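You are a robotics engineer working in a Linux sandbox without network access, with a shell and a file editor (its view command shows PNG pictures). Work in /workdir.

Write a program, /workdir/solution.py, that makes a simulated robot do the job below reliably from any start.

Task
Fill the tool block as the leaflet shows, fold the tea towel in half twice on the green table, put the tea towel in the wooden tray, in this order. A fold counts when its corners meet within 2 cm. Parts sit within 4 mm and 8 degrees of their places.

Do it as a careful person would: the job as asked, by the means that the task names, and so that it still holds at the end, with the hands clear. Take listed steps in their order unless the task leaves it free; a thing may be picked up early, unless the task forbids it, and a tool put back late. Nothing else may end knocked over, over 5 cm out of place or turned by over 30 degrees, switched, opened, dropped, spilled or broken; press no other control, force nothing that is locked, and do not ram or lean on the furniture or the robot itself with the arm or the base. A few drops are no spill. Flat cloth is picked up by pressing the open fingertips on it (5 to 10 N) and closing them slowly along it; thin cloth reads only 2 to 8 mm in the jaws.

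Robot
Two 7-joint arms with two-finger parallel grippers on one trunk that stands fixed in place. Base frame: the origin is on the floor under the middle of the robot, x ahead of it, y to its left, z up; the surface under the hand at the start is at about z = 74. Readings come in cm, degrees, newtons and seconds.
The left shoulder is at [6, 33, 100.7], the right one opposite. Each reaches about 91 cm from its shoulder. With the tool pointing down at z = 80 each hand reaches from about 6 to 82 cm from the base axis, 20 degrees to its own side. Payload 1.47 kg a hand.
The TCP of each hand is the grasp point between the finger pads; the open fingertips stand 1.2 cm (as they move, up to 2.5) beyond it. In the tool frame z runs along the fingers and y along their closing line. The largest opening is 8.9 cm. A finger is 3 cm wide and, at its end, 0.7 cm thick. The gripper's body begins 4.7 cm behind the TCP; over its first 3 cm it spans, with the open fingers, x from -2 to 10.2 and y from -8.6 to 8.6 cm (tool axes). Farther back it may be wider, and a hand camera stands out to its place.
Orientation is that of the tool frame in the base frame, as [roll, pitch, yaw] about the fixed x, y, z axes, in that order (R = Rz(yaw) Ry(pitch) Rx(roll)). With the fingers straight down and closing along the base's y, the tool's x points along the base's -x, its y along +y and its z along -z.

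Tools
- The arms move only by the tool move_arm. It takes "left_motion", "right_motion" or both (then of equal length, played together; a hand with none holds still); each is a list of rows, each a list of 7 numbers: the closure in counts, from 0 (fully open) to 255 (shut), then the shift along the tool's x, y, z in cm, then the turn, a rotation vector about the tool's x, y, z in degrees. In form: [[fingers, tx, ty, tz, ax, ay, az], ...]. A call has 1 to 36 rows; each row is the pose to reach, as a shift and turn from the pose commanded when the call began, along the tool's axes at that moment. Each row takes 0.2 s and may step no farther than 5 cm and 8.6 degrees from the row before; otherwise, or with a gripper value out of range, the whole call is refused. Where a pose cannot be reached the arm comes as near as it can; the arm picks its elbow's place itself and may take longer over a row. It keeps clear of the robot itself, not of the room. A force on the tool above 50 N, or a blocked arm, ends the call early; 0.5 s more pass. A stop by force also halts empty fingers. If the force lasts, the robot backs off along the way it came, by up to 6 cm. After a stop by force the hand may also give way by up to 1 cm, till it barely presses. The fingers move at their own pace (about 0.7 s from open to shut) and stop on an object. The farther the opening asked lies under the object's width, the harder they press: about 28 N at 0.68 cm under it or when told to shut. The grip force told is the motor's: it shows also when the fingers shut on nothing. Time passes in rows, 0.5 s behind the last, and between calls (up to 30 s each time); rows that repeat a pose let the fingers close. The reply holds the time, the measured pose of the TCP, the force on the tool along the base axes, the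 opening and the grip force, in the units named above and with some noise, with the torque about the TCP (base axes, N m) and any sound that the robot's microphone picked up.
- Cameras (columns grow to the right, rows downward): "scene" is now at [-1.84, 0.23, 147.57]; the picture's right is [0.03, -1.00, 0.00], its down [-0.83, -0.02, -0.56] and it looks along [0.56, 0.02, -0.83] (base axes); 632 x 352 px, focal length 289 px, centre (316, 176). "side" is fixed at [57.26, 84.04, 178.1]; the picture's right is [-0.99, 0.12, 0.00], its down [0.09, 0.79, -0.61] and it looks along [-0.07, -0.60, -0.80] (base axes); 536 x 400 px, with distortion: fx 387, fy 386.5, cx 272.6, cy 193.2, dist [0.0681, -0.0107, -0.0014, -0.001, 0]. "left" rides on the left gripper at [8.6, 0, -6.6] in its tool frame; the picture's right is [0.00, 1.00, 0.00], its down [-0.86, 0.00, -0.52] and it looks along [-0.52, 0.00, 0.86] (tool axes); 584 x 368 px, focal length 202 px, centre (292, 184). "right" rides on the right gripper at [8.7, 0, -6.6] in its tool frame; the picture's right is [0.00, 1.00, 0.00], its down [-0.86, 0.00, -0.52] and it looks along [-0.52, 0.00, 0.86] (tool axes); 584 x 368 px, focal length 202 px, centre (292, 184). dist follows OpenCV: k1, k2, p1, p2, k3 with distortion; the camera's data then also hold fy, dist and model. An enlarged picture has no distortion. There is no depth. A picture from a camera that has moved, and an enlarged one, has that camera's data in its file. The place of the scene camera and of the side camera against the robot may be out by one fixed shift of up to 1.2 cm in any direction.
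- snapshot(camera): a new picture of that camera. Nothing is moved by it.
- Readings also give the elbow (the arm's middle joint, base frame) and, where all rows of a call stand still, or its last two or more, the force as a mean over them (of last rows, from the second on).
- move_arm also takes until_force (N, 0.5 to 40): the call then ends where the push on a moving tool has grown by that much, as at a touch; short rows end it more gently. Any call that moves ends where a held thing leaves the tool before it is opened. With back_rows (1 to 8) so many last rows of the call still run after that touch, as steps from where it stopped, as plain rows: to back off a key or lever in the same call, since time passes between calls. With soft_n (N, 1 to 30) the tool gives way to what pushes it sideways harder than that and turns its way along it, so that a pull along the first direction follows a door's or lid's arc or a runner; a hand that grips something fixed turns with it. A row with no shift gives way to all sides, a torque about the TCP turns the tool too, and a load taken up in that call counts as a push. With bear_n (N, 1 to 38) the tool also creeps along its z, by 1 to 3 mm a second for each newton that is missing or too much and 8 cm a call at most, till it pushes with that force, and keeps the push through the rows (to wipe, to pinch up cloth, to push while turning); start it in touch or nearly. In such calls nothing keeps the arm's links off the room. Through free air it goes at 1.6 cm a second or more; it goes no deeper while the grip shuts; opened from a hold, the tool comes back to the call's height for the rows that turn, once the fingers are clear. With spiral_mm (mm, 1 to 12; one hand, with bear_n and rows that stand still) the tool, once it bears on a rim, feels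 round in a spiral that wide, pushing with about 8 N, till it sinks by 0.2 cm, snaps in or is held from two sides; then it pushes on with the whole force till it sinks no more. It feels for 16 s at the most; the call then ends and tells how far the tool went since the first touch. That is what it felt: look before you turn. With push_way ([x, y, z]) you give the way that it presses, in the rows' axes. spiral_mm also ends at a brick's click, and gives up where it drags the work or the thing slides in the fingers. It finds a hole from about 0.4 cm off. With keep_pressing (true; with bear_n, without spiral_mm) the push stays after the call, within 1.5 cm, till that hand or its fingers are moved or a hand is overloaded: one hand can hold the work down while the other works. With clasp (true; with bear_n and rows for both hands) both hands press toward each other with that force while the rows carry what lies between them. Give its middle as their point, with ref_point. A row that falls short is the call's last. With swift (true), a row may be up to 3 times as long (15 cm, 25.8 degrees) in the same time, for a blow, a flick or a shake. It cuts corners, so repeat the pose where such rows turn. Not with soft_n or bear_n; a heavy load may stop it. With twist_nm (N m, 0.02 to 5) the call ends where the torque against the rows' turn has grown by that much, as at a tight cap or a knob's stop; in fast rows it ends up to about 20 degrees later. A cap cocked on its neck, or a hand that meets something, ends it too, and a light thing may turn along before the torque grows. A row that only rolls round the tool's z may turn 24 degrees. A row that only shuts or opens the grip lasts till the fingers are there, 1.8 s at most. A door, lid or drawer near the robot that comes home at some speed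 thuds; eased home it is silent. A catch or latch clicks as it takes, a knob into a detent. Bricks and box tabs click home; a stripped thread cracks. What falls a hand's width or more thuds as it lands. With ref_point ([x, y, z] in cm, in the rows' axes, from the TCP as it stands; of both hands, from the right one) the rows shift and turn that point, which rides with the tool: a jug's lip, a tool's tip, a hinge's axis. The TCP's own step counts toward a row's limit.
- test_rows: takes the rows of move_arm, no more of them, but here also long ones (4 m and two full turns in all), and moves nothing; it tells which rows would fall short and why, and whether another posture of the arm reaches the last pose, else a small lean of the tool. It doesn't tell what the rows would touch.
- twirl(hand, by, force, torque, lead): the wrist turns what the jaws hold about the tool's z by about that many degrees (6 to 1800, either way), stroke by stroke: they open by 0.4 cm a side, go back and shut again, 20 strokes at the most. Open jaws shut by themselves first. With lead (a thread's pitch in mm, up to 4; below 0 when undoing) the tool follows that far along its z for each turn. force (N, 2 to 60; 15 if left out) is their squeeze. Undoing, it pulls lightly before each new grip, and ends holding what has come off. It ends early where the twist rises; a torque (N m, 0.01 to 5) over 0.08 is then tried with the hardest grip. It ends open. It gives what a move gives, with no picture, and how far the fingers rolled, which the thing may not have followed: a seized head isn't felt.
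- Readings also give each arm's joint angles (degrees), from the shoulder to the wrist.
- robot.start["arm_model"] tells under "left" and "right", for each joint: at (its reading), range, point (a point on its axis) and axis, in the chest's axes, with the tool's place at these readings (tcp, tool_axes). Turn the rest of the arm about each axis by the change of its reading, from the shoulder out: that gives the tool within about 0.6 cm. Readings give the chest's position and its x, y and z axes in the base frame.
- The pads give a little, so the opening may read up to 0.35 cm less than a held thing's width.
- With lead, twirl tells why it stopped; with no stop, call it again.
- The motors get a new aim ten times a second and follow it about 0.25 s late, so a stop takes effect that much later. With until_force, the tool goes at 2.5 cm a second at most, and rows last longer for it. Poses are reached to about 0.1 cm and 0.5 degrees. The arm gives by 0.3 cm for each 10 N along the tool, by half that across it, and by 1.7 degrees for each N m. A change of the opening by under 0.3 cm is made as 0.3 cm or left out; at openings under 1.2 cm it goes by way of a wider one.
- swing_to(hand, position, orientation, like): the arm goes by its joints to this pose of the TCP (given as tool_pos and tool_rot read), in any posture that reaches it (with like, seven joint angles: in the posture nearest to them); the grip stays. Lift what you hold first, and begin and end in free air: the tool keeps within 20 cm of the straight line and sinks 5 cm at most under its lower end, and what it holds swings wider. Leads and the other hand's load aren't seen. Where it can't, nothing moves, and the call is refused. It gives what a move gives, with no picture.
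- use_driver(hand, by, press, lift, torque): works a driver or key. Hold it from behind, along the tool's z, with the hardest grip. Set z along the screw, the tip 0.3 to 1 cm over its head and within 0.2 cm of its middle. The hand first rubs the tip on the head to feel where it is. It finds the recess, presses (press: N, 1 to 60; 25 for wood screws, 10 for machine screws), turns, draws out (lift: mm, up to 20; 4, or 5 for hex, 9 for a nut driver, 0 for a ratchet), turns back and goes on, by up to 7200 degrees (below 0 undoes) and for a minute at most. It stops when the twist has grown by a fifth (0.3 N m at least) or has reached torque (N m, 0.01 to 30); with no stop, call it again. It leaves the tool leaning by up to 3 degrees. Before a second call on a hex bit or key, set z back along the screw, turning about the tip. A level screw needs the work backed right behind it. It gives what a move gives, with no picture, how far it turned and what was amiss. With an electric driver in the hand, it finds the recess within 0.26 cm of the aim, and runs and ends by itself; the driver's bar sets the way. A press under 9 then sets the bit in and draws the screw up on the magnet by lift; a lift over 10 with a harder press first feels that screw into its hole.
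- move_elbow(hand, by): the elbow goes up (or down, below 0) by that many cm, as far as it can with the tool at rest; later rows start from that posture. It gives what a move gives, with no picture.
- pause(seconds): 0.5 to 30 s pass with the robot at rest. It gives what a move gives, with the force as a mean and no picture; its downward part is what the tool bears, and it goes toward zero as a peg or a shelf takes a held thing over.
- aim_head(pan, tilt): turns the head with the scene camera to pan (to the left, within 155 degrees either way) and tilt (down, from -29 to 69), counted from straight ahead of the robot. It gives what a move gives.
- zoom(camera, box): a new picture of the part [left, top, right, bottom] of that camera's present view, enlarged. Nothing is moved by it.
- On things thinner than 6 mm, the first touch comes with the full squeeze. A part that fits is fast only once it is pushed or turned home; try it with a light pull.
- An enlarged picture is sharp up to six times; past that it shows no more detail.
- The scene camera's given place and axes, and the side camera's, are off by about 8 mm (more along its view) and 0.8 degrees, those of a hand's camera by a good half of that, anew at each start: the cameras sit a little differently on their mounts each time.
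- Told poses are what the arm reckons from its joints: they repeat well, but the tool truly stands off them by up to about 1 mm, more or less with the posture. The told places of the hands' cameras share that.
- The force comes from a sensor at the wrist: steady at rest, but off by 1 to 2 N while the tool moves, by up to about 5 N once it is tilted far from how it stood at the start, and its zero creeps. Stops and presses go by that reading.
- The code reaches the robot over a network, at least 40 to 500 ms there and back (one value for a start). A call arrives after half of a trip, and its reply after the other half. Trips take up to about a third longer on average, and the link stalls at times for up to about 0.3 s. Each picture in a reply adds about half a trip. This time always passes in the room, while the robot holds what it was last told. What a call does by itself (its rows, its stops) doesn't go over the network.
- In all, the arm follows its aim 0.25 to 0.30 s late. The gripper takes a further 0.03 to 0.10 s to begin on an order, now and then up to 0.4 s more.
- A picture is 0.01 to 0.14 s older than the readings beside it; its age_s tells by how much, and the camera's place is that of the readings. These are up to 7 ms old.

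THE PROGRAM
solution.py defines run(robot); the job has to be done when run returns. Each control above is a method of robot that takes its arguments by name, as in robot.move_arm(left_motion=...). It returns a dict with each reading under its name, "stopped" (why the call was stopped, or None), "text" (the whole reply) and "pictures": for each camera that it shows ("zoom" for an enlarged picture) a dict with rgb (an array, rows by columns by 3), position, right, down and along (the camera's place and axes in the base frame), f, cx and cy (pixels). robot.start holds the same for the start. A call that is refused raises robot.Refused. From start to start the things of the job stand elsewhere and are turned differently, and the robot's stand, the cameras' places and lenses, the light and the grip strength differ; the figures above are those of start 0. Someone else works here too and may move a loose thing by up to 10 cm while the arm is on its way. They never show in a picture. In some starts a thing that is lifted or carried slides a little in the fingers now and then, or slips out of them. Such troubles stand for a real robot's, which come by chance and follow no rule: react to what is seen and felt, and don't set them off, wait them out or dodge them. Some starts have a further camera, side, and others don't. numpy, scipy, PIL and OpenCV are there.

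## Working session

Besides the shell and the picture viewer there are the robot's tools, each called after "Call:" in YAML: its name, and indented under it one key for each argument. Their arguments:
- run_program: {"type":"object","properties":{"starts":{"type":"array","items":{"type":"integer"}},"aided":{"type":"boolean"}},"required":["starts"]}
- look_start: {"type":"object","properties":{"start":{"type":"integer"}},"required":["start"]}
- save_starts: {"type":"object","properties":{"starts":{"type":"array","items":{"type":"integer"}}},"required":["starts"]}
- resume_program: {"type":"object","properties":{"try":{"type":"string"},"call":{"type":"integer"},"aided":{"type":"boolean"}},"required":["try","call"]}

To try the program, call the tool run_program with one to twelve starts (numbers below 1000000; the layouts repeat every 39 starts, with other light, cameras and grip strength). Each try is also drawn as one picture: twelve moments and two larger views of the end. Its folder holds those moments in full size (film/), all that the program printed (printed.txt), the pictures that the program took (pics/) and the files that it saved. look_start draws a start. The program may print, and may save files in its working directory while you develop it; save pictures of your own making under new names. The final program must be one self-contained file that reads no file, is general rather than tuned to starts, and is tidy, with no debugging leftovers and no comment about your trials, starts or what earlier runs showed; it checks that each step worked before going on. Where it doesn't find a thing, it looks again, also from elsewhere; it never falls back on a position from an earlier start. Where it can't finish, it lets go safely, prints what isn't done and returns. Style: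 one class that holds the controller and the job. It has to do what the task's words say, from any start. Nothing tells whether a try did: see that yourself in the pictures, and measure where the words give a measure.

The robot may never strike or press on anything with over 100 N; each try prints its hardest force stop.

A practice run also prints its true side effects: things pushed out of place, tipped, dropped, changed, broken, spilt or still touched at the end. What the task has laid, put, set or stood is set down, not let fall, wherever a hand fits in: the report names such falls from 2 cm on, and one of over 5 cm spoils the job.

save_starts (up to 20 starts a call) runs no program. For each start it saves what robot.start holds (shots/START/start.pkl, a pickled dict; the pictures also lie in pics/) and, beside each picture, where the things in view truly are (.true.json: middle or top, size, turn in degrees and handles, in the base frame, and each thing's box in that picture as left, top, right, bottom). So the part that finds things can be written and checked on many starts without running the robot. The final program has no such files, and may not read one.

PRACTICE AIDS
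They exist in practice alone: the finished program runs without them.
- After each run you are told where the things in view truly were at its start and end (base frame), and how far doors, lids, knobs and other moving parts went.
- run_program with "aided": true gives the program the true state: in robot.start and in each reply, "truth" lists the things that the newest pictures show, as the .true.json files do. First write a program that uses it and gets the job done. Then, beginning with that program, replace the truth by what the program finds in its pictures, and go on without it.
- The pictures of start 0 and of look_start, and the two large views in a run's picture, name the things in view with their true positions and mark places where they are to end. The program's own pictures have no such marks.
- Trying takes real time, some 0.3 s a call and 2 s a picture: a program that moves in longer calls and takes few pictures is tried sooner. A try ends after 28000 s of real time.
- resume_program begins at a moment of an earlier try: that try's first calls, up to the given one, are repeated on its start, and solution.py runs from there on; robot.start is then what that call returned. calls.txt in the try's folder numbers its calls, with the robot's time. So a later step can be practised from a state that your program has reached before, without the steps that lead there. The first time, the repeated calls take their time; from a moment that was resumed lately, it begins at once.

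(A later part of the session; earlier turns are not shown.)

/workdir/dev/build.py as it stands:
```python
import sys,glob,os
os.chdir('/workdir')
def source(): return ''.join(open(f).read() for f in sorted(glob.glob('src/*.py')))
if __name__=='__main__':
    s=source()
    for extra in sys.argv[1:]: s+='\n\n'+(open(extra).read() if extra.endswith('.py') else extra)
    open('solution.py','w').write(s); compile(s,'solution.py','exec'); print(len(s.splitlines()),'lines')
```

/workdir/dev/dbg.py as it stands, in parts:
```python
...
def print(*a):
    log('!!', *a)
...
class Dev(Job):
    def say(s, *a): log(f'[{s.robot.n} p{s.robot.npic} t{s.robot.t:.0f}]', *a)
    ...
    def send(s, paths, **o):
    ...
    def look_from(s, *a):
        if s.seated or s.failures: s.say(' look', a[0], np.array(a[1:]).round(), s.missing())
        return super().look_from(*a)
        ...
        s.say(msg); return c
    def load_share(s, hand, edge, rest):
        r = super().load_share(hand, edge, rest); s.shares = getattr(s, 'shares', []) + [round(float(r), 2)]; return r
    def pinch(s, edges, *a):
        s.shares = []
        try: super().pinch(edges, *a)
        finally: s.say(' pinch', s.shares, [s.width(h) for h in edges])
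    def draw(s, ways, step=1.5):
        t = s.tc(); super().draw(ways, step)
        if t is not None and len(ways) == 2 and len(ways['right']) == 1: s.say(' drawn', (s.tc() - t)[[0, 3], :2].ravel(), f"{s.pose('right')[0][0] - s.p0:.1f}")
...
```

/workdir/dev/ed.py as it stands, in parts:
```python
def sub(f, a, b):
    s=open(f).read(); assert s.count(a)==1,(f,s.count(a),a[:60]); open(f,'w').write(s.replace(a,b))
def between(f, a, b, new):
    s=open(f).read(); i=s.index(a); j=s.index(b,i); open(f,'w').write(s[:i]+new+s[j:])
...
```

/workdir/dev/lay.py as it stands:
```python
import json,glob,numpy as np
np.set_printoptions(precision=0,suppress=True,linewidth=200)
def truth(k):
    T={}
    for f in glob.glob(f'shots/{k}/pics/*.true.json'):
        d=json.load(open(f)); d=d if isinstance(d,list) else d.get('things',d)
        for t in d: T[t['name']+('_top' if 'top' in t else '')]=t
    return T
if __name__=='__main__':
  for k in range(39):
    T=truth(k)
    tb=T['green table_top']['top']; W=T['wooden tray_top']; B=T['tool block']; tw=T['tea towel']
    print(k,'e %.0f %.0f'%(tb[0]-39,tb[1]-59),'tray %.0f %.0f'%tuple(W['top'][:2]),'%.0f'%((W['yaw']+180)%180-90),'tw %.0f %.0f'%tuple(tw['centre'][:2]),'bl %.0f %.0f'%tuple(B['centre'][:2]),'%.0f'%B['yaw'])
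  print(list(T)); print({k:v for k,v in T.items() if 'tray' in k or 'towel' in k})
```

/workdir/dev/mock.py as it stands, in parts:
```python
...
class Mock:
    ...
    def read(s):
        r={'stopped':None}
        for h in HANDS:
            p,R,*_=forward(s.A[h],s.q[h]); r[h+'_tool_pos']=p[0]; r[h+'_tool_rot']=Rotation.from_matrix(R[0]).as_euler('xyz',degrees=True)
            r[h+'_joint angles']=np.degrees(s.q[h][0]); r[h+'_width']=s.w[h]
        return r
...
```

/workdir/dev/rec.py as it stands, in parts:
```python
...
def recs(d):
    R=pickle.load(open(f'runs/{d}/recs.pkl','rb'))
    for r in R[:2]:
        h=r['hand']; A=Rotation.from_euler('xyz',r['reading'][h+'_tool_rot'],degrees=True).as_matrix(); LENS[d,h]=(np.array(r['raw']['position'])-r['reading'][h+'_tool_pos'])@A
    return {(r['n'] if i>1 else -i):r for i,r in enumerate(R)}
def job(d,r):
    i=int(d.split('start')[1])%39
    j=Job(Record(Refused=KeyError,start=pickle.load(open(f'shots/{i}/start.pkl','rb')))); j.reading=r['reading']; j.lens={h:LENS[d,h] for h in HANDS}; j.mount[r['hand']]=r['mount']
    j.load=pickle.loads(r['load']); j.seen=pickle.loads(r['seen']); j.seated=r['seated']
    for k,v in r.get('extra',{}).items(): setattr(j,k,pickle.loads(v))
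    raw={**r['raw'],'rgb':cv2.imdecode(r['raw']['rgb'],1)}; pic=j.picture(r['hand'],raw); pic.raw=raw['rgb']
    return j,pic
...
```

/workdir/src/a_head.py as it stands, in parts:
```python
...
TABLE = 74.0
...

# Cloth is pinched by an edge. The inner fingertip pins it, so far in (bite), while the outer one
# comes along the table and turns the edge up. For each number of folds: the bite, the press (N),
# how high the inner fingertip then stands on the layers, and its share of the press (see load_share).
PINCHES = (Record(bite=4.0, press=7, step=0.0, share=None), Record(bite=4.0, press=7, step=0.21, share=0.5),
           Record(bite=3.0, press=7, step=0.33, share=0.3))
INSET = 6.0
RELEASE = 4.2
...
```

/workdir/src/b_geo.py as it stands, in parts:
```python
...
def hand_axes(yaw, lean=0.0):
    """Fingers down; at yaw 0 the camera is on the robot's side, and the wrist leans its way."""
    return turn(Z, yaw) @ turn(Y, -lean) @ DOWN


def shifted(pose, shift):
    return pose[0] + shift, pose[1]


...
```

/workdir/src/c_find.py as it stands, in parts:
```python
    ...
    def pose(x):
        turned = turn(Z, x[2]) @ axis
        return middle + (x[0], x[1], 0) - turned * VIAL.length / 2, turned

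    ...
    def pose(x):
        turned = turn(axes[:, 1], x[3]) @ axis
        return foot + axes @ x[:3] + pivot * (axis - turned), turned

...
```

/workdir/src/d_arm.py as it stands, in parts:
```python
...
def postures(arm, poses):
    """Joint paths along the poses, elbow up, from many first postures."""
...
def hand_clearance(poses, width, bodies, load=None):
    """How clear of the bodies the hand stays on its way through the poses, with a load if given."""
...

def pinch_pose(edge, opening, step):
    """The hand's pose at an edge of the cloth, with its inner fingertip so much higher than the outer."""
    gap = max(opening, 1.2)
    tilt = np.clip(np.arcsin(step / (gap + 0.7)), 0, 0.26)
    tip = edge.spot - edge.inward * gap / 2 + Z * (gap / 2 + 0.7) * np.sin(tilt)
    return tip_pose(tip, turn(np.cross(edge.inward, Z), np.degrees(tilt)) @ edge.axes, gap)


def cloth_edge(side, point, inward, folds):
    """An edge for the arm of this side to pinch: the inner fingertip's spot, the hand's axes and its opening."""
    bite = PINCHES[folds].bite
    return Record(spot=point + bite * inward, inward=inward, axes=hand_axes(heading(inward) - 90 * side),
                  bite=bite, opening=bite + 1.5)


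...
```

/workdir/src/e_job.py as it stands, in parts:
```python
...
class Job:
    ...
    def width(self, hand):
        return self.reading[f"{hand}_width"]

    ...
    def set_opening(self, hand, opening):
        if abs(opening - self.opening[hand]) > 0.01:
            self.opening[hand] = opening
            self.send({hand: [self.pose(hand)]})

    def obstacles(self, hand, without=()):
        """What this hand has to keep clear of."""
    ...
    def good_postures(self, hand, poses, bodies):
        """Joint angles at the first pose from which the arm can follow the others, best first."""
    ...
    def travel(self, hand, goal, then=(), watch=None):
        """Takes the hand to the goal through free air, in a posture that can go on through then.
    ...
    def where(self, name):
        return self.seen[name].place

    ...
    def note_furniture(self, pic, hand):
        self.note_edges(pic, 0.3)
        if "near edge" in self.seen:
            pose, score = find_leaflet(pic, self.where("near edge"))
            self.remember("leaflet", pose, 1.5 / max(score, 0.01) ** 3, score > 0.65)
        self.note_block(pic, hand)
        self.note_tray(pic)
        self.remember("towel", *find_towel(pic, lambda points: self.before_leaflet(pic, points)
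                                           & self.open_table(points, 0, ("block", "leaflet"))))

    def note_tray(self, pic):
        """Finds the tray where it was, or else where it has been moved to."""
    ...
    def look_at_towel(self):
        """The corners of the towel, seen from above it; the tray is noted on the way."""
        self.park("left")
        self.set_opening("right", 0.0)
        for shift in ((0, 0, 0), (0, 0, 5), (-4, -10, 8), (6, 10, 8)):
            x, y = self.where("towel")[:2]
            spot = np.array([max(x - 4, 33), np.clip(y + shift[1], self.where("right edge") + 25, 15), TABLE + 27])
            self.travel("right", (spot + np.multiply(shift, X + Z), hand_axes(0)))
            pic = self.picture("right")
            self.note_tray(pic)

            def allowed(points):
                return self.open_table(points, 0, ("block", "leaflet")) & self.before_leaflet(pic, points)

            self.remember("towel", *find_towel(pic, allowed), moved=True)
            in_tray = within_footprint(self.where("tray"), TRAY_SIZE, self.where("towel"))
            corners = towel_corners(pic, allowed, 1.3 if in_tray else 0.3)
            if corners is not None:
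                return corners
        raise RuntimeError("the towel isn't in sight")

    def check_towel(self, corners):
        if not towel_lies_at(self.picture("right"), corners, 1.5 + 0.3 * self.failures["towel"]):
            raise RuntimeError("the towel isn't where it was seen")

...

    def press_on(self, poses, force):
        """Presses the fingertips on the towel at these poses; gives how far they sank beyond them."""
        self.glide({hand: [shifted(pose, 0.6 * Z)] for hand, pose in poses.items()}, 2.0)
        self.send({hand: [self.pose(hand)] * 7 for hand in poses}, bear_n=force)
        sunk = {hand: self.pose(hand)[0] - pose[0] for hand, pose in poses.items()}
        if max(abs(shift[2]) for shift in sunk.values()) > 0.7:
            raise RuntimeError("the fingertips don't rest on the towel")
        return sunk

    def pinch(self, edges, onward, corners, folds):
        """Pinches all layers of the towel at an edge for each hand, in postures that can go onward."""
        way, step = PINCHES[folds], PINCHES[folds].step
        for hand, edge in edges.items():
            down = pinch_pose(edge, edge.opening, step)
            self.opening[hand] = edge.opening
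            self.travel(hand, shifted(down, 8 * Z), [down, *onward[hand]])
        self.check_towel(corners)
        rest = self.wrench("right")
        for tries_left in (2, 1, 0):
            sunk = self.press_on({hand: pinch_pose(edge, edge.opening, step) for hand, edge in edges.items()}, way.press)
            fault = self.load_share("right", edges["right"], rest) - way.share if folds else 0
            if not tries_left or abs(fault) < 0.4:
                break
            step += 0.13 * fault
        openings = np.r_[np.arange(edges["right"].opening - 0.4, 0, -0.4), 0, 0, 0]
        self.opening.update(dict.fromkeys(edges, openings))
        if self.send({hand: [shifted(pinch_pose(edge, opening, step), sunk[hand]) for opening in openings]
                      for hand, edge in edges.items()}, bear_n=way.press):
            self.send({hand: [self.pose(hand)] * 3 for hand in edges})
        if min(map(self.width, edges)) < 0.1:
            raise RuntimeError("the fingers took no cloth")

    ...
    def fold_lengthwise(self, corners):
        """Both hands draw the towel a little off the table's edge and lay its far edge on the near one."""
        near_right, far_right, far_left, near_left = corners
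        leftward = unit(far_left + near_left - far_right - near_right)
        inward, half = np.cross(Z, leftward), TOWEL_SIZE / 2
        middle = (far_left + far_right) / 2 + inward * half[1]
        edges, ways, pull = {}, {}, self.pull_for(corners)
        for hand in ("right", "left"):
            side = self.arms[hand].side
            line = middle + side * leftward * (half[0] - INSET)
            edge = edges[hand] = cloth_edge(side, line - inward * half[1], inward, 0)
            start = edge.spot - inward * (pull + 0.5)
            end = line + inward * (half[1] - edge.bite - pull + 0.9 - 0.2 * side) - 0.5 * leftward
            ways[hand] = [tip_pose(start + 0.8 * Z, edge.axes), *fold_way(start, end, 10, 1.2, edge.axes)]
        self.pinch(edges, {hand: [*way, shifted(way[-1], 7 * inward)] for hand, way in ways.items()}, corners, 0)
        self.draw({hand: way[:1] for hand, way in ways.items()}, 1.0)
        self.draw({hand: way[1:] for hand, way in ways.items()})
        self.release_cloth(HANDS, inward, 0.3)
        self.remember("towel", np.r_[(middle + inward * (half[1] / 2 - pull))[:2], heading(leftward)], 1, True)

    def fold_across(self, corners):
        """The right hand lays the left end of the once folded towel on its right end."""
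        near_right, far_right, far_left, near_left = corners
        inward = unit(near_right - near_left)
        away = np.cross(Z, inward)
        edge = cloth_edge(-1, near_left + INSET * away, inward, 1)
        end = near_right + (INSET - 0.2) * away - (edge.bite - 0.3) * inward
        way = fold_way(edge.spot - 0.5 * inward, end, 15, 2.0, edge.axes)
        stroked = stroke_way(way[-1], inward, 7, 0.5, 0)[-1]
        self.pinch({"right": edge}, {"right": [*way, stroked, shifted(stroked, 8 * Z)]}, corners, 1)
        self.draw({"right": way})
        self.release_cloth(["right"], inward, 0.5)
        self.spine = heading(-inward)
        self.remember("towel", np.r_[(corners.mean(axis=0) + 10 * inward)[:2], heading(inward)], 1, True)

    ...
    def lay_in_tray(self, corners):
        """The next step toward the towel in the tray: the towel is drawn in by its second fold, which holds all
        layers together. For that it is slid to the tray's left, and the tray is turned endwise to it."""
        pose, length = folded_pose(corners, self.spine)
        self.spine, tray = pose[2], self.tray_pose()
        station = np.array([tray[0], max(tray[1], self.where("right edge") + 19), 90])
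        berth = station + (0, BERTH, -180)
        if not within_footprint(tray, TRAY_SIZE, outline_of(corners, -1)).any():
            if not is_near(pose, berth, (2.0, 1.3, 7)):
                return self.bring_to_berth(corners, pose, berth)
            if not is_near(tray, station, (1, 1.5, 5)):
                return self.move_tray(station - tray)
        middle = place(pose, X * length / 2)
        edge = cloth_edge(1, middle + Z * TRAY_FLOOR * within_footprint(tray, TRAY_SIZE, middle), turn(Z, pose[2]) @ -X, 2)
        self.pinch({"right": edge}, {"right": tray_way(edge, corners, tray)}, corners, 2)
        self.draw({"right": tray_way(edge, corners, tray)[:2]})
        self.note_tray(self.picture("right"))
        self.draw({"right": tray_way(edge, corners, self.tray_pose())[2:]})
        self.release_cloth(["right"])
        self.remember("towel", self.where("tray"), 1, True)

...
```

```bash
cd /workdir && head -40 runs/066_start23426/log.txt | cut -c1-220; cat > /tmp/r1.py <<'E'
exec(open('dev/rec.py').read())
d='066_start23426'; R=recs(d); print(list(R))
r=R[list(R)[-1]]
j,pic=job(d,r)
print({k:v.place for k,v in j.seen.items() if k in ('towel','tray','right edge','near edge','leaflet','block')})
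x,y=j.where('towel')[:2]
for shift in ((0, 0, 0), (0, 0, 5), (-4, -10, 8), (6, 10, 8)):
    spot = np.array([max(x - 4, 33), np.clip(y + shift[1], j.where("right edge") + 25, 15), TABLE + 27])
    goal=(spot + np.multiply(shift, X + Z), hand_axes(0))
    b=j.obstacles('right')
    print(goal[0], hand_clearance([goal],0,b), len(postures(j.arms['right'],[goal])), len(list(j.good_postures('right',[goal],b))))
E
python /tmp/r1.py
```

```text
[8 p3 t10] towel folds 0 sides [28.5 39.8 28.  39.8] err [-0.2  0.2  0.2  0.   0.2 -0.5  0.4 -0.3]
[10 p3 t14]  swing right [ 1. -0. -1. -0.  0. -0.  0.]
   [14] truth moved chalk vial [56.2, -7.5, 77.0] -> [54.7, -7.5, 77.3] 82.0 27
[15 p4 t25]  pinch [] [5.61, 6.01]
!! Trying again: the fingertips don't rest on the towel.
   [16] truth moved chalk vial [54.7, -7.5, 77.3] -> [51.7, -10.3, 75.6] 125.0 91
[21 p5 t50] towel folds 0 sides [27.8 39.5 28.  39.8] err [-0.2  0.3 -0.1 -0.2  0.1 -0.3  0.3 -0.2]
[27 p6 t66]  pinch [] [0.23, 0.26]
   [28] truth moved chalk vial [51.4, -11.5, 75.6] -> [54.3, -11.7, 75.6] -53.0 90
[28 p6 t67]  drawn [2.9 0.2 3.  0.1] 4.7
   [29] truth moved chalk vial [54.3, -11.7, 75.6] -> [40.1, -11.7, 75.5] 1.0 90
[36 p7 t89] towel folds 1 sides [14.5 41.8 14.1 39.5] err [-1.2  0.  -0.6 -0.2] miss [-1.4  0.8  1. ] [-0.8 -0.9  0.2]
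[41 p8 t104]  pinch [0.15] [0.92]
   [42] truth moved chalk vial [40.1, -11.7, 75.5] -> [36.7, -27.0, 75.8] -20.0 89
[48 p9 t122] towel folds 2 sides [14.8 18.5 14.1 20.5] miss [-1.39  0.98 -0.1 ] [-1.06  1.24  0.2 ] [-0.34  2.16  1.2 ] MAX 2.49 top 5.2 tray err [ 0.  -0.5 -0.4] off [ 12.7 -23.2]
   [51] truth moved chalk vial [36.7, -26.9, 75.8] -> [36.7, -29.4, 75.6] -19.0 89
!! Trying again: the fingertips don't rest on the towel.
   [53] truth moved chalk vial [36.7, -29.5, 75.6] -> [35.3, -27.9, 75.7] 170.0 86
[57 p11 t143] towel folds 2 sides [14.8 18.3 14.  20.3] miss [-1.47  0.95 -0.1 ] [-0.93  1.16  0.2 ] [0.57 2.24 1.1 ] MAX 2.69 top 5.0 tray err [ 0.  -0.3 -0.4] off [ 12.6 -22.3]
   [60] truth moved chalk vial [35.2, -27.9, 75.7] -> [35.7, -30.7, 75.6] -172.0 90
!! Trying again: the fingertips don't rest on the towel.
   [62] truth moved chalk vial [35.7, -30.9, 75.6] -> [36.8, -29.5, 75.7] 176.0 88
   [62] stopped: stopped in row 1 (right hand): the force on the tool passed its limit at 50 N (the readings are from after the stop); the commanded pose is now the measured one
[66 p13 t156] towel folds 2 sides [14.8 18.8 14.1 20. ] miss [-1.36  0.45  0.1 ] [-0.93  0.7   0.3 ] [0.28 1.68 0.9 ] MAX 2.20 top 4.7 tray err [ 0.  -0.3 -0.4] off [ 12.  -21.7]
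[68 p13 t160]  swing right [-2.  1.  1.  0.  1. -1. -1.]
   [71] truth moved chalk vial [36.6, -28.9, 75.7] -> [41.9, -35.6, 75.7] 66.0 90
   [71] stopped: stopped in row 5 (right hand): the force on the tool passed its limit at 50 N (the readings are from after the stop); the commanded pose is now the measured one
   [73] truth moved chalk vial [41.9, -35.6, 75.7] -> [35.4, -23.9, 75.7] 96.0 91
[79 p15 t186] towel folds 2 sides [18.6 14.5 18.2 13.9] miss [-2.48  0.97 -0.1 ] [-2.93  1.63  0.  ] [-2.72  2.38  0.8 ] MAX 3.70 top 4.0 tray err [ 0.  -0.5 -0.4] off [ 11.9 -29.6]
   [85] truth moved chalk vial [35.5, -24.5, 75.7] -> [39.6, -28.8, 75.7] 118.0 91
   [86] stopped: stopped in row 3 (right hand): the held thing left the tool; the commanded pose is now the measured one
[91 p17 t212] towel folds 2 sides [14.3 19.3 13.  17.8] miss [-2.43  0.61  0.  ] [-2.89  1.32  0.  ] [-2.39  2.24  0.8 ] MAX 3.37 top 4.0 tray err [ 0.  -0.3 -0.4] off [  7.6 -28.4]
[91 p17 t212]  tray [  0.    1.9 105.4]
[102 p19 t234] towel folds 2 sides [14.3 19.  13.  17.3] miss [-2.43  0.61  0.  ] [-2.89  1.32  0.  ] [-2.39  2.24  0.8 ] MAX 3.37 top 4.0 tray err [ 0.1 -0.4 -0.2] off [-27.1   0.3]
[104 p19 t238]  swing right [ 2.  2. -0.  0. -1. -1.  1.]
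[113 p20 t263]  pinch [1.0, 1.0, -0.49] [0.36]
   [114] truth moved chalk vial [39.7, -28.4, 75.7] -> [40.0, -31.2, 75.7] 156.0 90
   [116] truth moved chalk vial [40.0, -31.2, 75.7] -> [39.4, -53.3, 76.2] -60.0 90
[121 p22 t277] towel folds 2 sides [13.8 20.4 14.2 19.3] miss [-1.56  0.79  0.8 ] [-1.58  1.09  0.9 ] [-1.51  2.9   0.9 ] MAX 3.39 top 4.6 tray err [ 0.1 -0.2 -1.2] off [-1.8  0.5]
[121 p22 t277]  tray [   0.    -1.9 -105.2]
[0, -1, 8, 13, 21, 24, 36, 38, 48, 50, 57, 59, 66, 70, 79, 82, 91, 93, 102, 106, 115, 121, 123]
{'right edge': -74.0, 'block': array([ 57.7,  21.3, -81. ,   0. ]), 'towel': array([89.77, 17.  , 83.61]), 'tray': array([ 41.39, -54.46,  88.8 ]), 'near edge': 22.5}
[ 85.77  15.   101.  ] 3.0 0 0
[ 85.77  15.   106.  ] 3.0 0 0
[ 81.77   7.   109.  ] 3.0 0 0
[ 91.77  15.   109.  ] 3.0 0 0
```

```bash
cd /workdir && grep -n "^def " src/c_find.py && sed -n '/^def find_towel/,$p' src/c_find.py; cat dev/exp_t2.py; cat dev/ed.py
```

```text
5:def find_table(pic):
17:def match_rim(pic, colour, inner, outer, pose, stages):
37:def leaflet_points():
42:def find_leaflet(pic, near_edge):
61:def search_block(pic, allowed):
86:def fit_block(pic, pose, reaches=(0.6, 0.3, 0.12, 0.06)):
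114:def search_tray(pic, block):
126:def tray_corners(pose):
130:def fit_tray(pic, pose, reach):
138:def towel_points(pic, allowed, height=0.1):
150:def find_towel(pic, allowed):
159:def towel_corners(pic, allowed, height):
181:def outline_of(corners, grow):
187:def towel_lies_at(pic, corners, tolerance):
194:def folds_of(corners, tolerance):
201:def find_tool(pic, colour, allowed):
234:def standing_vials(pic, match, ground, middles):
251:def facing(pic, middles, axes):
258:def lying_vials(pic, match, ground, middles):
275:def vial_surface(pic, foot, axis, places, spread):
282:def neck_contrast(pic, foot, axis):
288:def vial_colour(pic, foot, axis):
298:def fit_vial(pic, colour, foot, axis):
312:def fit_lying_vial(pic, colour, foot, axis):
321:def find_vials(pic, allowed, ground, fallen):
350:def shows_bare_table(pic, colour, foot, axis):
357:def shows_part(pic, colour, foot, axis):
365:def find_again(pic, colour, foot, axis):
372:def part_outline(eye, colour, foot, axis):
380:def fit_part(pic, colour, foot, axis, axes, spread, reaches=(0.5, 0.25, 0.12, 0.06)):
def find_towel(pic, allowed):
    """The pose of the open towel, and how far what is seen of it falls short of its size."""
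    points = towel_points(pic, allowed)
    if points is None:
        return None, 0
    pose, *size = bounding_box(points)
    return pose, 1 + abs(size - TOWEL_SIZE).sum()


def towel_corners(pic, allowed, height):
    """The corners of the towel's outline (near right, far right, far left, near left), if all of it shows."""
    points = towel_points(pic, allowed, height)
    if points is None:
        return None
    pose = bounding_box(points)[0]
    pose[2] = wrap(pose[2], 90)
    own = (points - pose[:2]) @ turn(Z, pose[2])[:2, :2]
    half, corners = abs(own).max(axis=0), []
    for signs in ((-1, -1), (1, -1), (1, 1), (-1, 1)):
        out = own * signs
        corner = half
        for _ in range(3):
            beside = [abs(out[:, 1 - k] - corner[1 - k] + 2.2) < 0.6 for k in range(2)]
            if not all(map(np.any, beside)):
                return None
            corner = np.array([out[beside[k], k].max() for k in range(2)])
        corners.append(np.r_[corner * signs, 0])
    corners = place(pose, corners)
    return corners if (sample(pic.free, project(pic, outline_of(corners, 0.8))) > 0.99).mean() > 0.93 else None


def outline_of(corners, grow):
    """Points along the sides of a level quadrangle that is grown by so much."""
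    grown = corners + grow * sum(unit(corners - np.roll(corners, k, axis=0)) for k in (-1, 1))
    return np.concatenate([np.linspace(a, b, 20, endpoint=False) for a, b in zip(grown, np.roll(grown, -1, axis=0))])


def towel_lies_at(pic, corners, tolerance):
    """Whether the picture shows no bare table within these corners of the towel."""
    inner = project(pic, outline_of(corners, -tolerance))
    shown = sample(pic.free, inner) > 0.99
    return (sample(colour_map(pic, "green"), inner)[shown] > 0.5).sum() <= 0.12 * shown.sum()


def folds_of(corners, tolerance):
    """How often a towel with this outline is folded; None if its corners don't meet."""
    sides = np.linalg.norm(corners - np.roll(corners, -1, axis=0), axis=1)
    misses = abs(np.roll(sides, int(sides[0] < sides[1])) - np.tile(FOLDED_SIZES, 2)).max(axis=1)
    return int(misses.argmin()) if misses.min() < tolerance else None


def find_tool(pic, colour, allowed):
    """A lying tool as (foot, axis), from its handle and the stem that leaves it."""
    match = colour_map(pic, colour)
    mask = ndimage.binary_closing(top_view(pic, match * pic.free, TOOL.radius) > 0.4, iterations=2)
    for points in blobs(ndimage.binary_opening(mask), 6.0)[:6]:
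        pose, length, width = bounding_box(points)
        if not (6.8 < length < 11.5 and 0.9 < width < 3.4 and allowed(pose[:2])):
            continue

        def handle(x):
            axis = turn(Z, x[2]) @ X
            return np.array([x[0], x[1], TABLE + TOOL.radius]) - axis * TOOL.handle / 2, axis

        def model(x):
            return cylinder_outline(pic.origin, *handle(x), TOOL.outline, TOOL.handle, np.linspace(0.5, 8, 16))

        x, found = fit_outline(pic, model, pose, (0.5, 0.5, 5), (0.6, 0.25, 0.1), lambda p: sample(match, p))
        if found[:32].mean() < 0.5 or found[32:].mean() < 0.15:
            continue
        stems = []
        for yaw in (x[2], x[2] + 180):
            foot, axis = handle(np.r_[x[:2], yaw])
            line = foot + np.linspace(9.3, 11.2, 8)[:, None] * axis
            middle, left, right = (sample(pic.log, project(pic, line + k * np.cross(Z, axis))) for k in (0, -0.55, 0.55))
            contrast = np.minimum(np.linalg.norm(middle - left, axis=1), np.linalg.norm(middle - right, axis=1))
            head = project(pic, foot + np.linspace(12, 13.6, 5)[:, None] * axis)
            shown = sample(pic.free, project(pic, line)) > 0.99
            stems.append(np.median(contrast * shown) * (1.2 - sample(colour_map(pic, "green"), head).mean()))
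        if max(stems) > 0.06 and max(stems) > 2 * min(stems):
            return handle(np.r_[x[:2], x[2] + 180 * np.argmax(stems)])
    return None


def standing_vials(pic, match, ground, middles):
    """How well a standing vial fits with its cap over each of the middles: scores, feet and axes."""
    away = unit((middles - pic.origin) * (1, 1, 0))
    frames = np.stack([away, np.cross(Z, away), np.tile(Z, (len(away), 1))], axis=1)

    def mean(image, own):
        return sample(image, project(pic, middles[:, None] + np.array(own, float) @ frames)).mean(axis=1)

    top = [(0, 0, 6), (1, 0, 6), (-1, 0, 6), (0, 1, 6), (0, -1, 6), (-1.35, 0, 5.4)]
    rim = [(2.0, 0, 6), (1.4, 1.4, 6), (1.4, -1.4, 6), (0, 2, 6), (0, -2, 6)]
    body = [(-1.3, y, z) for y in (-0.4, 0.4) for z in (0.8, 2, 3.2)]
    around = [(0, y, z) for y in (-2.2, 2.2) for z in (0.3, 3, 5.5)] + [(-2.4, y, 0) for y in (-1, 0, 1)]
    scores = (mean(match, top) * (1 - 0.7 * mean(match, rim)) * (1 - 0.8 * mean(colour_map(pic, "green"), body))
              * np.minimum(1, 0.1 + 1.5 * mean(ground, around)) * (1 - 0.7 * mean(match, around)))
    return scores, middles, frames[:, 2]


def facing(pic, middles, axes):
    """For lying vials, the rows: along the axis away from the camera, across it, and toward the camera."""
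    axes = axes * np.sign(((middles - pic.origin) * axes).sum(axis=-1, keepdims=True) + 1e-9)
    across = unit(np.cross(axes, middles - pic.origin))
    return np.stack([axes, across, np.cross(axes, across)], axis=-2)


def lying_vials(pic, match, ground, middles):
    """The same for a vial that lies over each of the middles, whichever way it points."""
    axes = np.tile([turn(Z, yaw) @ X for yaw in range(0, 180, 15)], (len(middles), 1))
    middles = np.repeat(middles + VIAL.radius * Z, 12, axis=0)
    frames = facing(pic, middles, axes)

    def mean(image, own):
        return sample(image, project(pic, middles[:, None] + np.array(own, float) @ frames)).mean(axis=1)

    body = [(x * s, y, z * s) for s in (-1, 1) for x, y, z in ((0.5, 0, 0), (2.4, -1.1, 0), (2.4, 1.1, 0), (2.3, 0, 1), (2.7, 0, 1.2))]
    around = [(x * s, y, z * s) for s in (-1, 1) for x, y, z in ((0, 2 * s, 0), (2.4, -1.65, 0), (2.4, 1.65, 0), (3.2, 0, 1.4), (3.6, 0, 1.4))]
    table = colour_map(pic, "green")
    scores = (np.sqrt(mean(match, body)) * (1 - mean(table, body)) * (1 - mean(match, around))
              * np.minimum(1, 0.1 + 1.2 * mean(ground, around)))
    return scores, middles - axes * VIAL.length / 2, axes


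def vial_surface(pic, foot, axis, places, spread):
    """The pixels of bands round a lying vial, at these places along it, on its upper side toward the camera."""
    up = unit(facing(pic, foot, axis)[2] + 0.5 * Z)
    ring = np.array([turn(axis, angle) @ up for angle in np.linspace(-spread, spread, 9)])
    return project(pic, foot + VIAL.filling * ring + np.multiply.outer(places, axis)[:, None])


def neck_contrast(pic, foot, axis):
    """How plainly the empty glass shows between a lying vial's filling and its cap."""
    filling, neck, cap = sample(pic.log, vial_surface(pic, foot, axis, (3.0, 4.3, 5.4), 65))
    return np.percentile(np.minimum(*(np.linalg.norm(neck - other, axis=1) for other in (filling, cap))), 65)


def vial_colour(pic, foot, axis):
    """The colour of a vial, from the part of it that faces upward; None if it is no vial's."""
    if axis[2] > 0.7:
        pixels = project(pic, foot + list(product((-0.7, 0, 0.7), (-0.7, 0, 0.7), [VIAL.length])))
    else:
        pixels = vial_surface(pic, foot, axis, (1, 2, 3, 5.4), 25)
    likeness = {colour: sample(colour_map(pic, colour), pixels).mean() for colour in VIALS}
    return max(likeness, key=likeness.get) if max(likeness.values()) > 0.35 else None


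def fit_vial(pic, colour, foot, axis):
    """The vial on the table near this pose: the share of its outline that fits, its foot and its axis."""
    like = np.maximum(colour_map(pic, colour), 0.6 * (1 - colour_map(pic, "green")))
    middle = foot + axis * VIAL.length / 2

    def pose(x):
        turned = turn(Z, x[2]) @ axis
        return middle + (x[0], x[1], 0) - turned * VIAL.length / 2, turned

    x, found = fit_outline(pic, lambda x: part_outline(pic.origin, colour, *pose(x)), np.zeros(3), (0.5, 0.5, 8),
                           (0.55, 0.4, 0.2, 0.1), lambda pixels: sample(like, pixels))
    return np.mean([found[:12].mean(), found[12:27].mean(), found[-15:].mean(), found[-15:].mean()]), *pose(x)


def fit_lying_vial(pic, colour, foot, axis):
    """The same for a lying vial, whose cap is at either end; it counts for less than a standing one."""
    both = [fit_vial(pic, colour, foot, axis), fit_vial(pic, colour, foot + VIAL.length * axis, -axis)]
    necks = [neck_contrast(pic, *fit[1:]) for fit in both]
    merits = [fit[0] + 0.8 * neck / (sum(necks) + 0.05) for fit, neck in zip(both, necks)]
    share, foot, axis = both[np.argmax(merits)]
    return share - 0.12 if abs(merits[0] - merits[1]) > 0.15 and max(necks) > 0.1 else 0, foot, axis


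def find_vials(pic, allowed, ground, fallen):
    """The vials in the picture as {colour: (foot, axis)}; ground tells which pixels are open table."""
    fits = []
    for guess, fit, height in ((standing_vials, fit_vial, VIAL.length), (lying_vials, fit_lying_vial, VIAL.radius))[:1 + fallen]:
        guesses, every = [], 1 + (guess is lying_vials)
        for colour in VIALS:
            match = colour_map(pic, colour) * pic.free
            spots = GRID[::every, ::every][cv2.blur(top_view(pic, match, height), (7, 7))[::every, ::every] > 0.45]
            spots = spots[allowed(spots) & (np.linalg.norm(spots - pic.origin[:2], axis=1) < 3 * (pic.origin[2] - TABLE - 6))]
            if len(spots):
                scores, feet, axes = guess(pic, match, ground, np.c_[spots, np.full(len(spots), TABLE)])
                for _ in range(2):
                    best = scores.argmax()
                    guesses.append((scores[best], colour, feet[best], axes[best]))
                    scores[np.linalg.norm(feet - feet[best] + 3 * (axes - axes[best]), axis=1) < 2.5] = 0
        tried = []
        for score, colour, foot, axis in sorted(guesses, key=lambda item: -item[0]):
            if score > 0.35 and all(norm(foot + 3 * axis - middle) > 1.5 for middle in tried):
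                tried.append(foot + 3 * axis)
                share, foot, axis = fit(pic, colour, foot, axis)
                fits.append(((score + share) * (share > 0.25), foot, axis))
    found = {}
    for merit, foot, axis in sorted(fits, key=lambda item: -item[0]):
        colour, sight = vial_colour(pic, foot, axis), unit(foot + 3 * axis - pic.origin)
        if merit > 1.12 and colour and all(norm(np.cross(f + 3 * a - pic.origin, sight)) > 1.8 for f, a in found.values()):
            found.setdefault(colour, (foot, axis))
    return found


def shows_bare_table(pic, colour, foot, axis):
    """Whether the picture plainly shows the table where the part should be."""
    heights = (2, 4, 6) if KIND[colour] is TOOL else (4.9, 5.4, 5.9)
    pixels = project(pic, foot + np.outer(heights, axis))
    return sample(colour_map(pic, "green") * pic.free, pixels).min() > 0.7 and norm(foot - pic.origin) < 55


def shows_part(pic, colour, foot, axis):
    """Whether the picture shows the part's colour where its handle or cap should be."""
    heights = np.linspace(4.2, 7.8, 7) if KIND[colour] is TOOL else np.linspace(5.2, 6.2, 5)
    pixels = project(pic, foot + np.outer(heights, axis))
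    shown = sample(pic.free, pixels) > 0.99
    return shown.sum() > 1 and sample(colour_map(pic, colour), pixels)[shown].mean() > 0.35


def find_again(pic, colour, foot, axis):
    """A part that is expected close to this pose, as (foot, axis); None if its outline doesn't show there."""
    foot, axis, share = fit_part(pic, colour, foot, axis, np.array([X, Z, Y]), (0.5, 0.01, 0.5, 5))
    plain = vial_colour(pic, foot, axis) == colour if KIND[colour] is VIAL else shows_part(pic, colour, foot, axis)
    return (foot, axis) if share > 0.4 and plain else None


def part_outline(eye, colour, foot, axis):
    if KIND[colour] is TOOL:
        return cylinder_outline(eye, foot, axis, TOOL.outline, TOOL.handle, np.linspace(0.4, 8, 20))
    filling = cylinder_outline(eye, foot + 0.28 * axis, axis, VIAL.filling, 3.6, np.linspace(0.3, 3.3, 6))[:, :-15]
    cap = cylinder_outline(eye, foot + axis * (VIAL.length - VIAL.cap), axis, VIAL.cap_radius, VIAL.cap, (0.3, 0.6, 0.9), span=85)
    return np.concatenate([filling, cap], axis=1)


def fit_part(pic, colour, foot, axis, axes, spread, reaches=(0.5, 0.25, 0.12, 0.06)):
    """The foot and axis of a part near the given ones, and the share of its outline that fits.

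    The part may be shifted along the three axes and turned about the second, by about spread.
    """
    pivot = 6.8 if KIND[colour] is TOOL else 4.2
    match = colour_map(pic, colour)
    if KIND[colour] is VIAL:
        match = np.maximum(match, 0.5 * (1 - colour_map(pic, "green")))

    def pose(x):
        turned = turn(axes[:, 1], x[3]) @ axis
        return foot + axes @ x[:3] + pivot * (axis - turned), turned

    x, found = fit_outline(pic, lambda x: part_outline(pic.origin, colour, *pose(x)), np.zeros(4), spread,
                           reaches, lambda pixels: sample(match, pixels))
    return (*pose(x), found.mean())
def MAIN(s):
    for h in HANDS: s.calibrate(h)
    for h in HANDS: s.note_furniture(s.picture(h, s.robot.start['pictures'][h]), h)
    t = s.robot.T; tb = t['green table_top']['top']; B = t['tool block']; W = t['wooden tray_top']
    s.remember('near edge', tb[0] - 39, .1); s.remember('right edge', tb[1] - 59, .1); s.remember('block', np.array([*B['centre'][:2], B['yaw'], 0]), 1)
    if 'tray' not in s.seen: s.remember('tray', np.array([*W['top'][:2], W['yaw'] + 90]), 100)
    if 'towel' not in s.seen: s.remember('towel', np.array([*t['tea towel']['centre'][:2], 90]), 100)
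    s.put_towel_away()
def sub(f, a, b):
    s=open(f).read(); assert s.count(a)==1,(f,s.count(a),a[:60]); open(f,'w').write(s.replace(a,b))
def between(f, a, b, new):
    s=open(f).read(); i=s.index(a); j=s.index(b,i); open(f,'w').write(s[:i]+new+s[j:])
A,B,C,D,E,G,M='src/a_head.py','src/b_geo.py','src/c_find.py','src/d_arm.py','src/e_job.py','dev/dbg.py','dev/mock.py'
```

```bash
cd /workdir && sed -n 112,150p src/c_find.py; python dev/lay.py 2>/dev/null | head -45
```

```text
def search_tray(pic, block):
    """The rough pose of the tray, if the picture shows all of it."""
    wood = top_view(pic, colour_map(pic, "wood") * pic.free, TRAY_SIZE[2] / 2) > 0.5
    if block is not None:
        wood &= ~within_footprint(block, BLOCK_SIZE, GRID, 2.0)
    for points in blobs(ndimage.binary_opening(ndimage.binary_closing(wood, iterations=2), iterations=5), 350):
        pose, length, width = bounding_box(points)
        if -1 < length - TRAY_SIZE[0] < 4 and -1 < width - TRAY_SIZE[1] < 4:
            return pose
    return None


def tray_corners(pose):
    return place(pose, box_corners(TRAY_SIZE)[[0, 4, 6, 2]])


def fit_tray(pic, pose, reach):
    """The tray's pose within reach of the given one, from what shows of its rim, and its score."""
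    corners = tray_corners((0, 0, 0)) - TABLE * Z
    inner, outer = ([outline_of(corners, grow)[1::2] + up * Z for up in (0, TRAY_SIZE[2])] for grow in (-0.5, 0.5))
    stages = ((reach, reach, 2 * reach), (1, 1, 4), 1.5), ((1, 1, 4), (0.2, 0.2, 1), 1.0)
    return match_rim(pic, "wood", inner, outer, pose, stages)


def towel_points(pic, allowed, height=0.1):
    """The cells of GRID that the towel covers, known by its pale ground and red stripes."""
    stripes = top_view(pic, colour_map(pic, "stripe") * pic.free, height)
    cloth = (top_view(pic, colour_map(pic, "paper") * pic.free, height) + stripes > 0.5) & allowed(GRID)
    cloth = ndimage.binary_opening(ndimage.binary_fill_holes(ndimage.binary_closing(cloth)), iterations=7)
    for points in blobs(cloth, 150):
        cells = tuple(np.round((points - GRID[0, 0]) / CELL).astype(int).T)
        if 0.06 < stripes[cells].mean() < 0.7:
            return points
    return None


def find_towel(pic, allowed):
0 e 28 -59 tray 58 -41 -20 tw 43 -5 bl 60 34 89
1 e 28 -59 tray 46 -39 9 tw 44 -2 bl 62 38 -90
2 e 32 -69 tray 59 -48 1 tw 50 -14 bl 65 22 103
3 e 28 -64 tray 57 -43 -11 tw 45 -10 bl 59 39 89
4 e 22 -64 tray 40 -48 17 tw 37 -9 bl 54 38 87
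5 e 28 -64 tray 47 -48 -20 tw 43 -8 bl 62 29 -97
6 e 22 -69 tray 54 -50 22 tw 37 -14 bl 55 31 -99
7 e 22 -54 tray 44 -37 -27 tw 41 0 bl 56 50 -86
8 e 22 -59 tray 41 -40 15 tw 40 -3 bl 56 33 -101
9 e 28 -59 tray 54 -40 21 tw 44 -5 bl 60 35 -74
10 e 28 -69 tray 57 -48 15 tw 43 -14 bl 58 25 -86
11 e 28 -59 tray 45 -39 21 tw 44 -2 bl 62 39 101
12 e 28 -69 tray 51 -54 13 tw 45 -13 bl 63 22 -89
13 e 28 -59 tray 46 -42 -12 tw 46 0 bl 61 34 -95
14 e 28 -69 tray 57 -52 -11 tw 45 -13 bl 62 28 -83
15 e 28 -59 tray 46 -40 2 tw 44 -5 bl 59 32 -94
16 e 38 -64 tray 61 -46 -15 tw 55 -8 bl 72 29 -93
17 e 28 -64 tray 48 -48 -6 tw 43 -6 bl 60 34 89
18 e 22 -54 tray 53 -34 -28 tw 38 0 bl 58 39 -99
19 e 22 -64 tray 45 -47 17 tw 38 -10 bl 56 38 77
20 e 28 -64 tray 53 -44 -17 tw 44 -7 bl 61 25 84
21 e 28 -64 tray 56 -44 -4 tw 45 -8 bl 59 28 -85
22 e 32 -69 tray 63 -52 -19 tw 48 -15 bl 66 20 -100
23 e 22 -64 tray 48 -49 11 tw 38 -9 bl 56 32 -95
24 e 28 -74 tray 55 -56 -19 tw 44 -16 bl 62 23 -79
25 e 32 -54 tray 54 -36 14 tw 51 4 bl 64 46 100
26 e 22 -74 tray 42 -57 -15 tw 40 -18 bl 58 21 -81
27 e 28 -54 tray 51 -36 -29 tw 44 1 bl 60 38 -94
28 e 22 -59 tray 47 -44 20 tw 42 -5 bl 55 36 87
29 e 28 -64 tray 51 -46 -22 tw 45 -8 bl 59 30 -92
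30 e 28 -54 tray 47 -34 -2 tw 42 2 bl 60 49 -72
31 e 22 -69 tray 50 -47 0 tw 38 -14 bl 57 28 -86
32 e 32 -69 tray 50 -49 14 tw 50 -13 bl 67 25 -100
33 e 22 -54 tray 52 -39 14 tw 40 4 bl 56 40 -100
34 e 32 -64 tray 57 -45 3 tw 50 -8 bl 66 32 109
35 e 32 -69 tray 55 -51 22 tw 50 -13 bl 65 27 -86
36 e 28 -54 tray 50 -38 -16 tw 45 4 bl 59 41 -93
37 e 22 -59 tray 44 -42 -24 tw 38 -5 bl 56 33 -82
38 e 28 -64 tray 49 -49 -20 tw 42 -6 bl 61 30 -94
['tool block', 'little spade', 'little rake', 'little tamper', 'little brush', 'little dibber', 'gravel vial', 'sand vial', 'charcoal vial', 'chalk vial', 'bark vial', 'tea towel', 'green table_top', 'wooden tray_top', 'wooden tray']
{'tea towel': {'name': 'tea towel', 'centre': [42.5, -6.3, 74.1], 'corners': [[27.1, -26.3, 74.1], [55.2, -27.3, 74.1], [57.3, 12.9, 74.1], [29.1, 13.9, 74.1]], 'top_z': 74.3, 'own_corners': [[27.1, -26.3, 74.1], [55.2, -27.3, 74.1], [57.3, 12.9, 74.1], [29.1, 13.9, 74.1]], 'lies_open': 1.0, 'box': [0, 30, 258, 192]}, 'wooden tray_top': {'name': 'wooden tray', 'top': [48.7, -48.8, 74.5], 'size': [18.4, 24.4], 'yaw': 70.0}, 'wooden tray': {'name': 'wooden tray', 'centre': [48.7, -48.8, 75.4], 'size': [20.0, 26.0, 2.8], 'yaw': -110.0, 'tilt': 0, 'foot_top_z': [74.0, 76.8], 'box': [0, 129, 34, 223]}}
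```

```bash
cd /workdir && cp -r src /tmp/src_c12a && cat > /tmp/e1.py <<'E'
exec(open('dev/ed.py').read())
between(A,'# Cloth is pinched by an edge.','INSET =','''# Cloth is pinched by an edge. The inner fingertip pins it, so far in (bite), while the outer one
# comes along the table and turns the edge up. For each number of folds: the bite, and how high
# the inner fingertip then stands on the layers.
PINCHES = (Record(bite=4.0, step=0.0), Record(bite=4.0, step=0.21), Record(bite=3.0, step=0.42))
PINCH_PRESS = 7
''')
between(E,'    def load_share(','    def press_on','')
between(E,'        way, step = PINCHES[folds], PINCHES[folds].step','        if min(map(self.width, edges))','''        downs = {hand: pinch_pose(edge, edge.opening) for hand, edge in edges.items()}
        for hand, down in downs.items():
            self.opening[hand] = edges[hand].opening
            self.travel(hand, shifted(down, 8 * Z), [down, *onward[hand]])
        self.check_towel(corners)
        sunk = self.press_on(downs, PINCH_PRESS)
        openings = np.r_[np.arange(edges["right"].opening - 0.4, 0, -0.4), 0, 0, 0]
        self.opening.update(dict.fromkeys(edges, openings))
        if self.send({hand: [shifted(pinch_pose(edge, opening), sunk[hand]) for opening in openings]
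                      for hand, edge in edges.items()}, bear_n=PINCH_PRESS):
            self.send({hand: [self.pose(hand)] * 3 for hand in edges})
''')
sub(E,'def pinch(self, edges, onward, corners, folds):','def pinch(self, edges, onward, corners):')
sub(E,'for hand, way in ways.items()}, corners, 0)','for hand, way in ways.items()}, corners)')
sub(E,'8 * Z)]}, corners, 1)','8 * Z)]}, corners)')
sub(E,'corners, tray)}, corners, 2)','corners, tray)}, corners)')
sub(D,'''def pinch_pose(edge, opening, step):
    """The hand's pose at an edge of the cloth, with its inner fingertip so much higher than the outer."""''','''def pinch_pose(edge, opening):
    """The hand's pose at an edge of the cloth, with its inner fingertip on the layers and the outer on the table."""''')
sub(D,'np.arcsin(step / (gap + 0.7))','np.arcsin(edge.step / (gap + 0.7))')
sub(D,'''    bite = PINCHES[folds].bite
''','''    bite, step = PINCHES[folds].bite, PINCHES[folds].step
''')
sub(D,'bite=bite, opening=bite + 1.5)','bite=bite, step=step, opening=bite + 1.5)')
sub(E,'- pull + 0.9 - 0.2 * side)','- pull + 1.0 - 0.1 * side)')
sub(E,'(edge.bite - 0.3) * inward','(edge.bite - 0.55) * inward')
between(E,'        self.set_opening("right", 0.0)\n        for shift in ((0, 0, 0), (0, 0, 5)','            self.note_tray(pic)','''        for back, aside, height in ((4, 0, 27), (4, 0, 32), (8, -10, 35), (-2, 10, 35)):
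            x, y = self.where("towel")[:2] + (-back, aside)
            pic = self.look_from("right", np.clip(x, 33, 58), np.clip(y, self.where("right edge") + 25, 15), height, 0)
''')
between(G,'    def load_share(','    def draw(','''    def pinch(s, edges, *a):
        try: super().pinch(edges, *a)
        finally: s.say(' pinch', [], [s.width(h) for h in edges])
''')
E
python /tmp/e1.py && python dev/build.py dev/dbg.py && grep -n "wrench\|load_share" src/*.py; cat dev/shift.py | head -30; cat dev/lg.sh
```

```text
2217 lines
import re,sys,glob,numpy as np
np.set_printoptions(precision=1,suppress=True,linewidth=200,floatmode='fixed')
for r in sys.argv[1:]:
  for d in sorted(glob.glob(f'runs/{r}_*')):
    L=open(d+'/log.txt').read().split('\n')
    F=[l for l in L if 'folds 2' in l and 'MAX' in l]
    P=[l for l in L if ' pinch' in l]
    if len(F)<2: continue
    def tri(l): return np.array([[float(x) for x in g.split()] for g in re.findall(r'\[([^\]]*)\]',l.split('miss')[1])[:3]])
    a,b=tri(F[0]),tri(F[-1])
    print(d[5:], 'x',a[:,0],'->',b[:,0],' y',a[:,1],'->',b[:,1],'z',b[2,2],re.search(r'MAX (\S+)',F[0])[1],re.search(r'MAX (\S+)',F[-1])[1], P[-1].split('pinch')[1], 'n',len(P))
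#!/bin/bash
# compact log view: lg.sh dir [from-call] [to-call]
grep -v -e t-shirt -e 'as much as was asked' $1/log.txt | awk -v a=${2:-0} -v b=${3:-99999} '{ if (match($0,/\[[0-9]+/)==1 || match($0,/^   \[[0-9]+/)==1) { s=$0; sub(/^ *\[/,"",s); n=s+0 } if (n>=a && n<=b) print }' | sed -E 's/ +/ /g; s/\[ /[/g; s/ \]/]/g; s/ p[0-9]+ t[0-9]+\]/]/; s/truth moved/TM/; s/little //; s/([ \[-])0\./\1./g'
```

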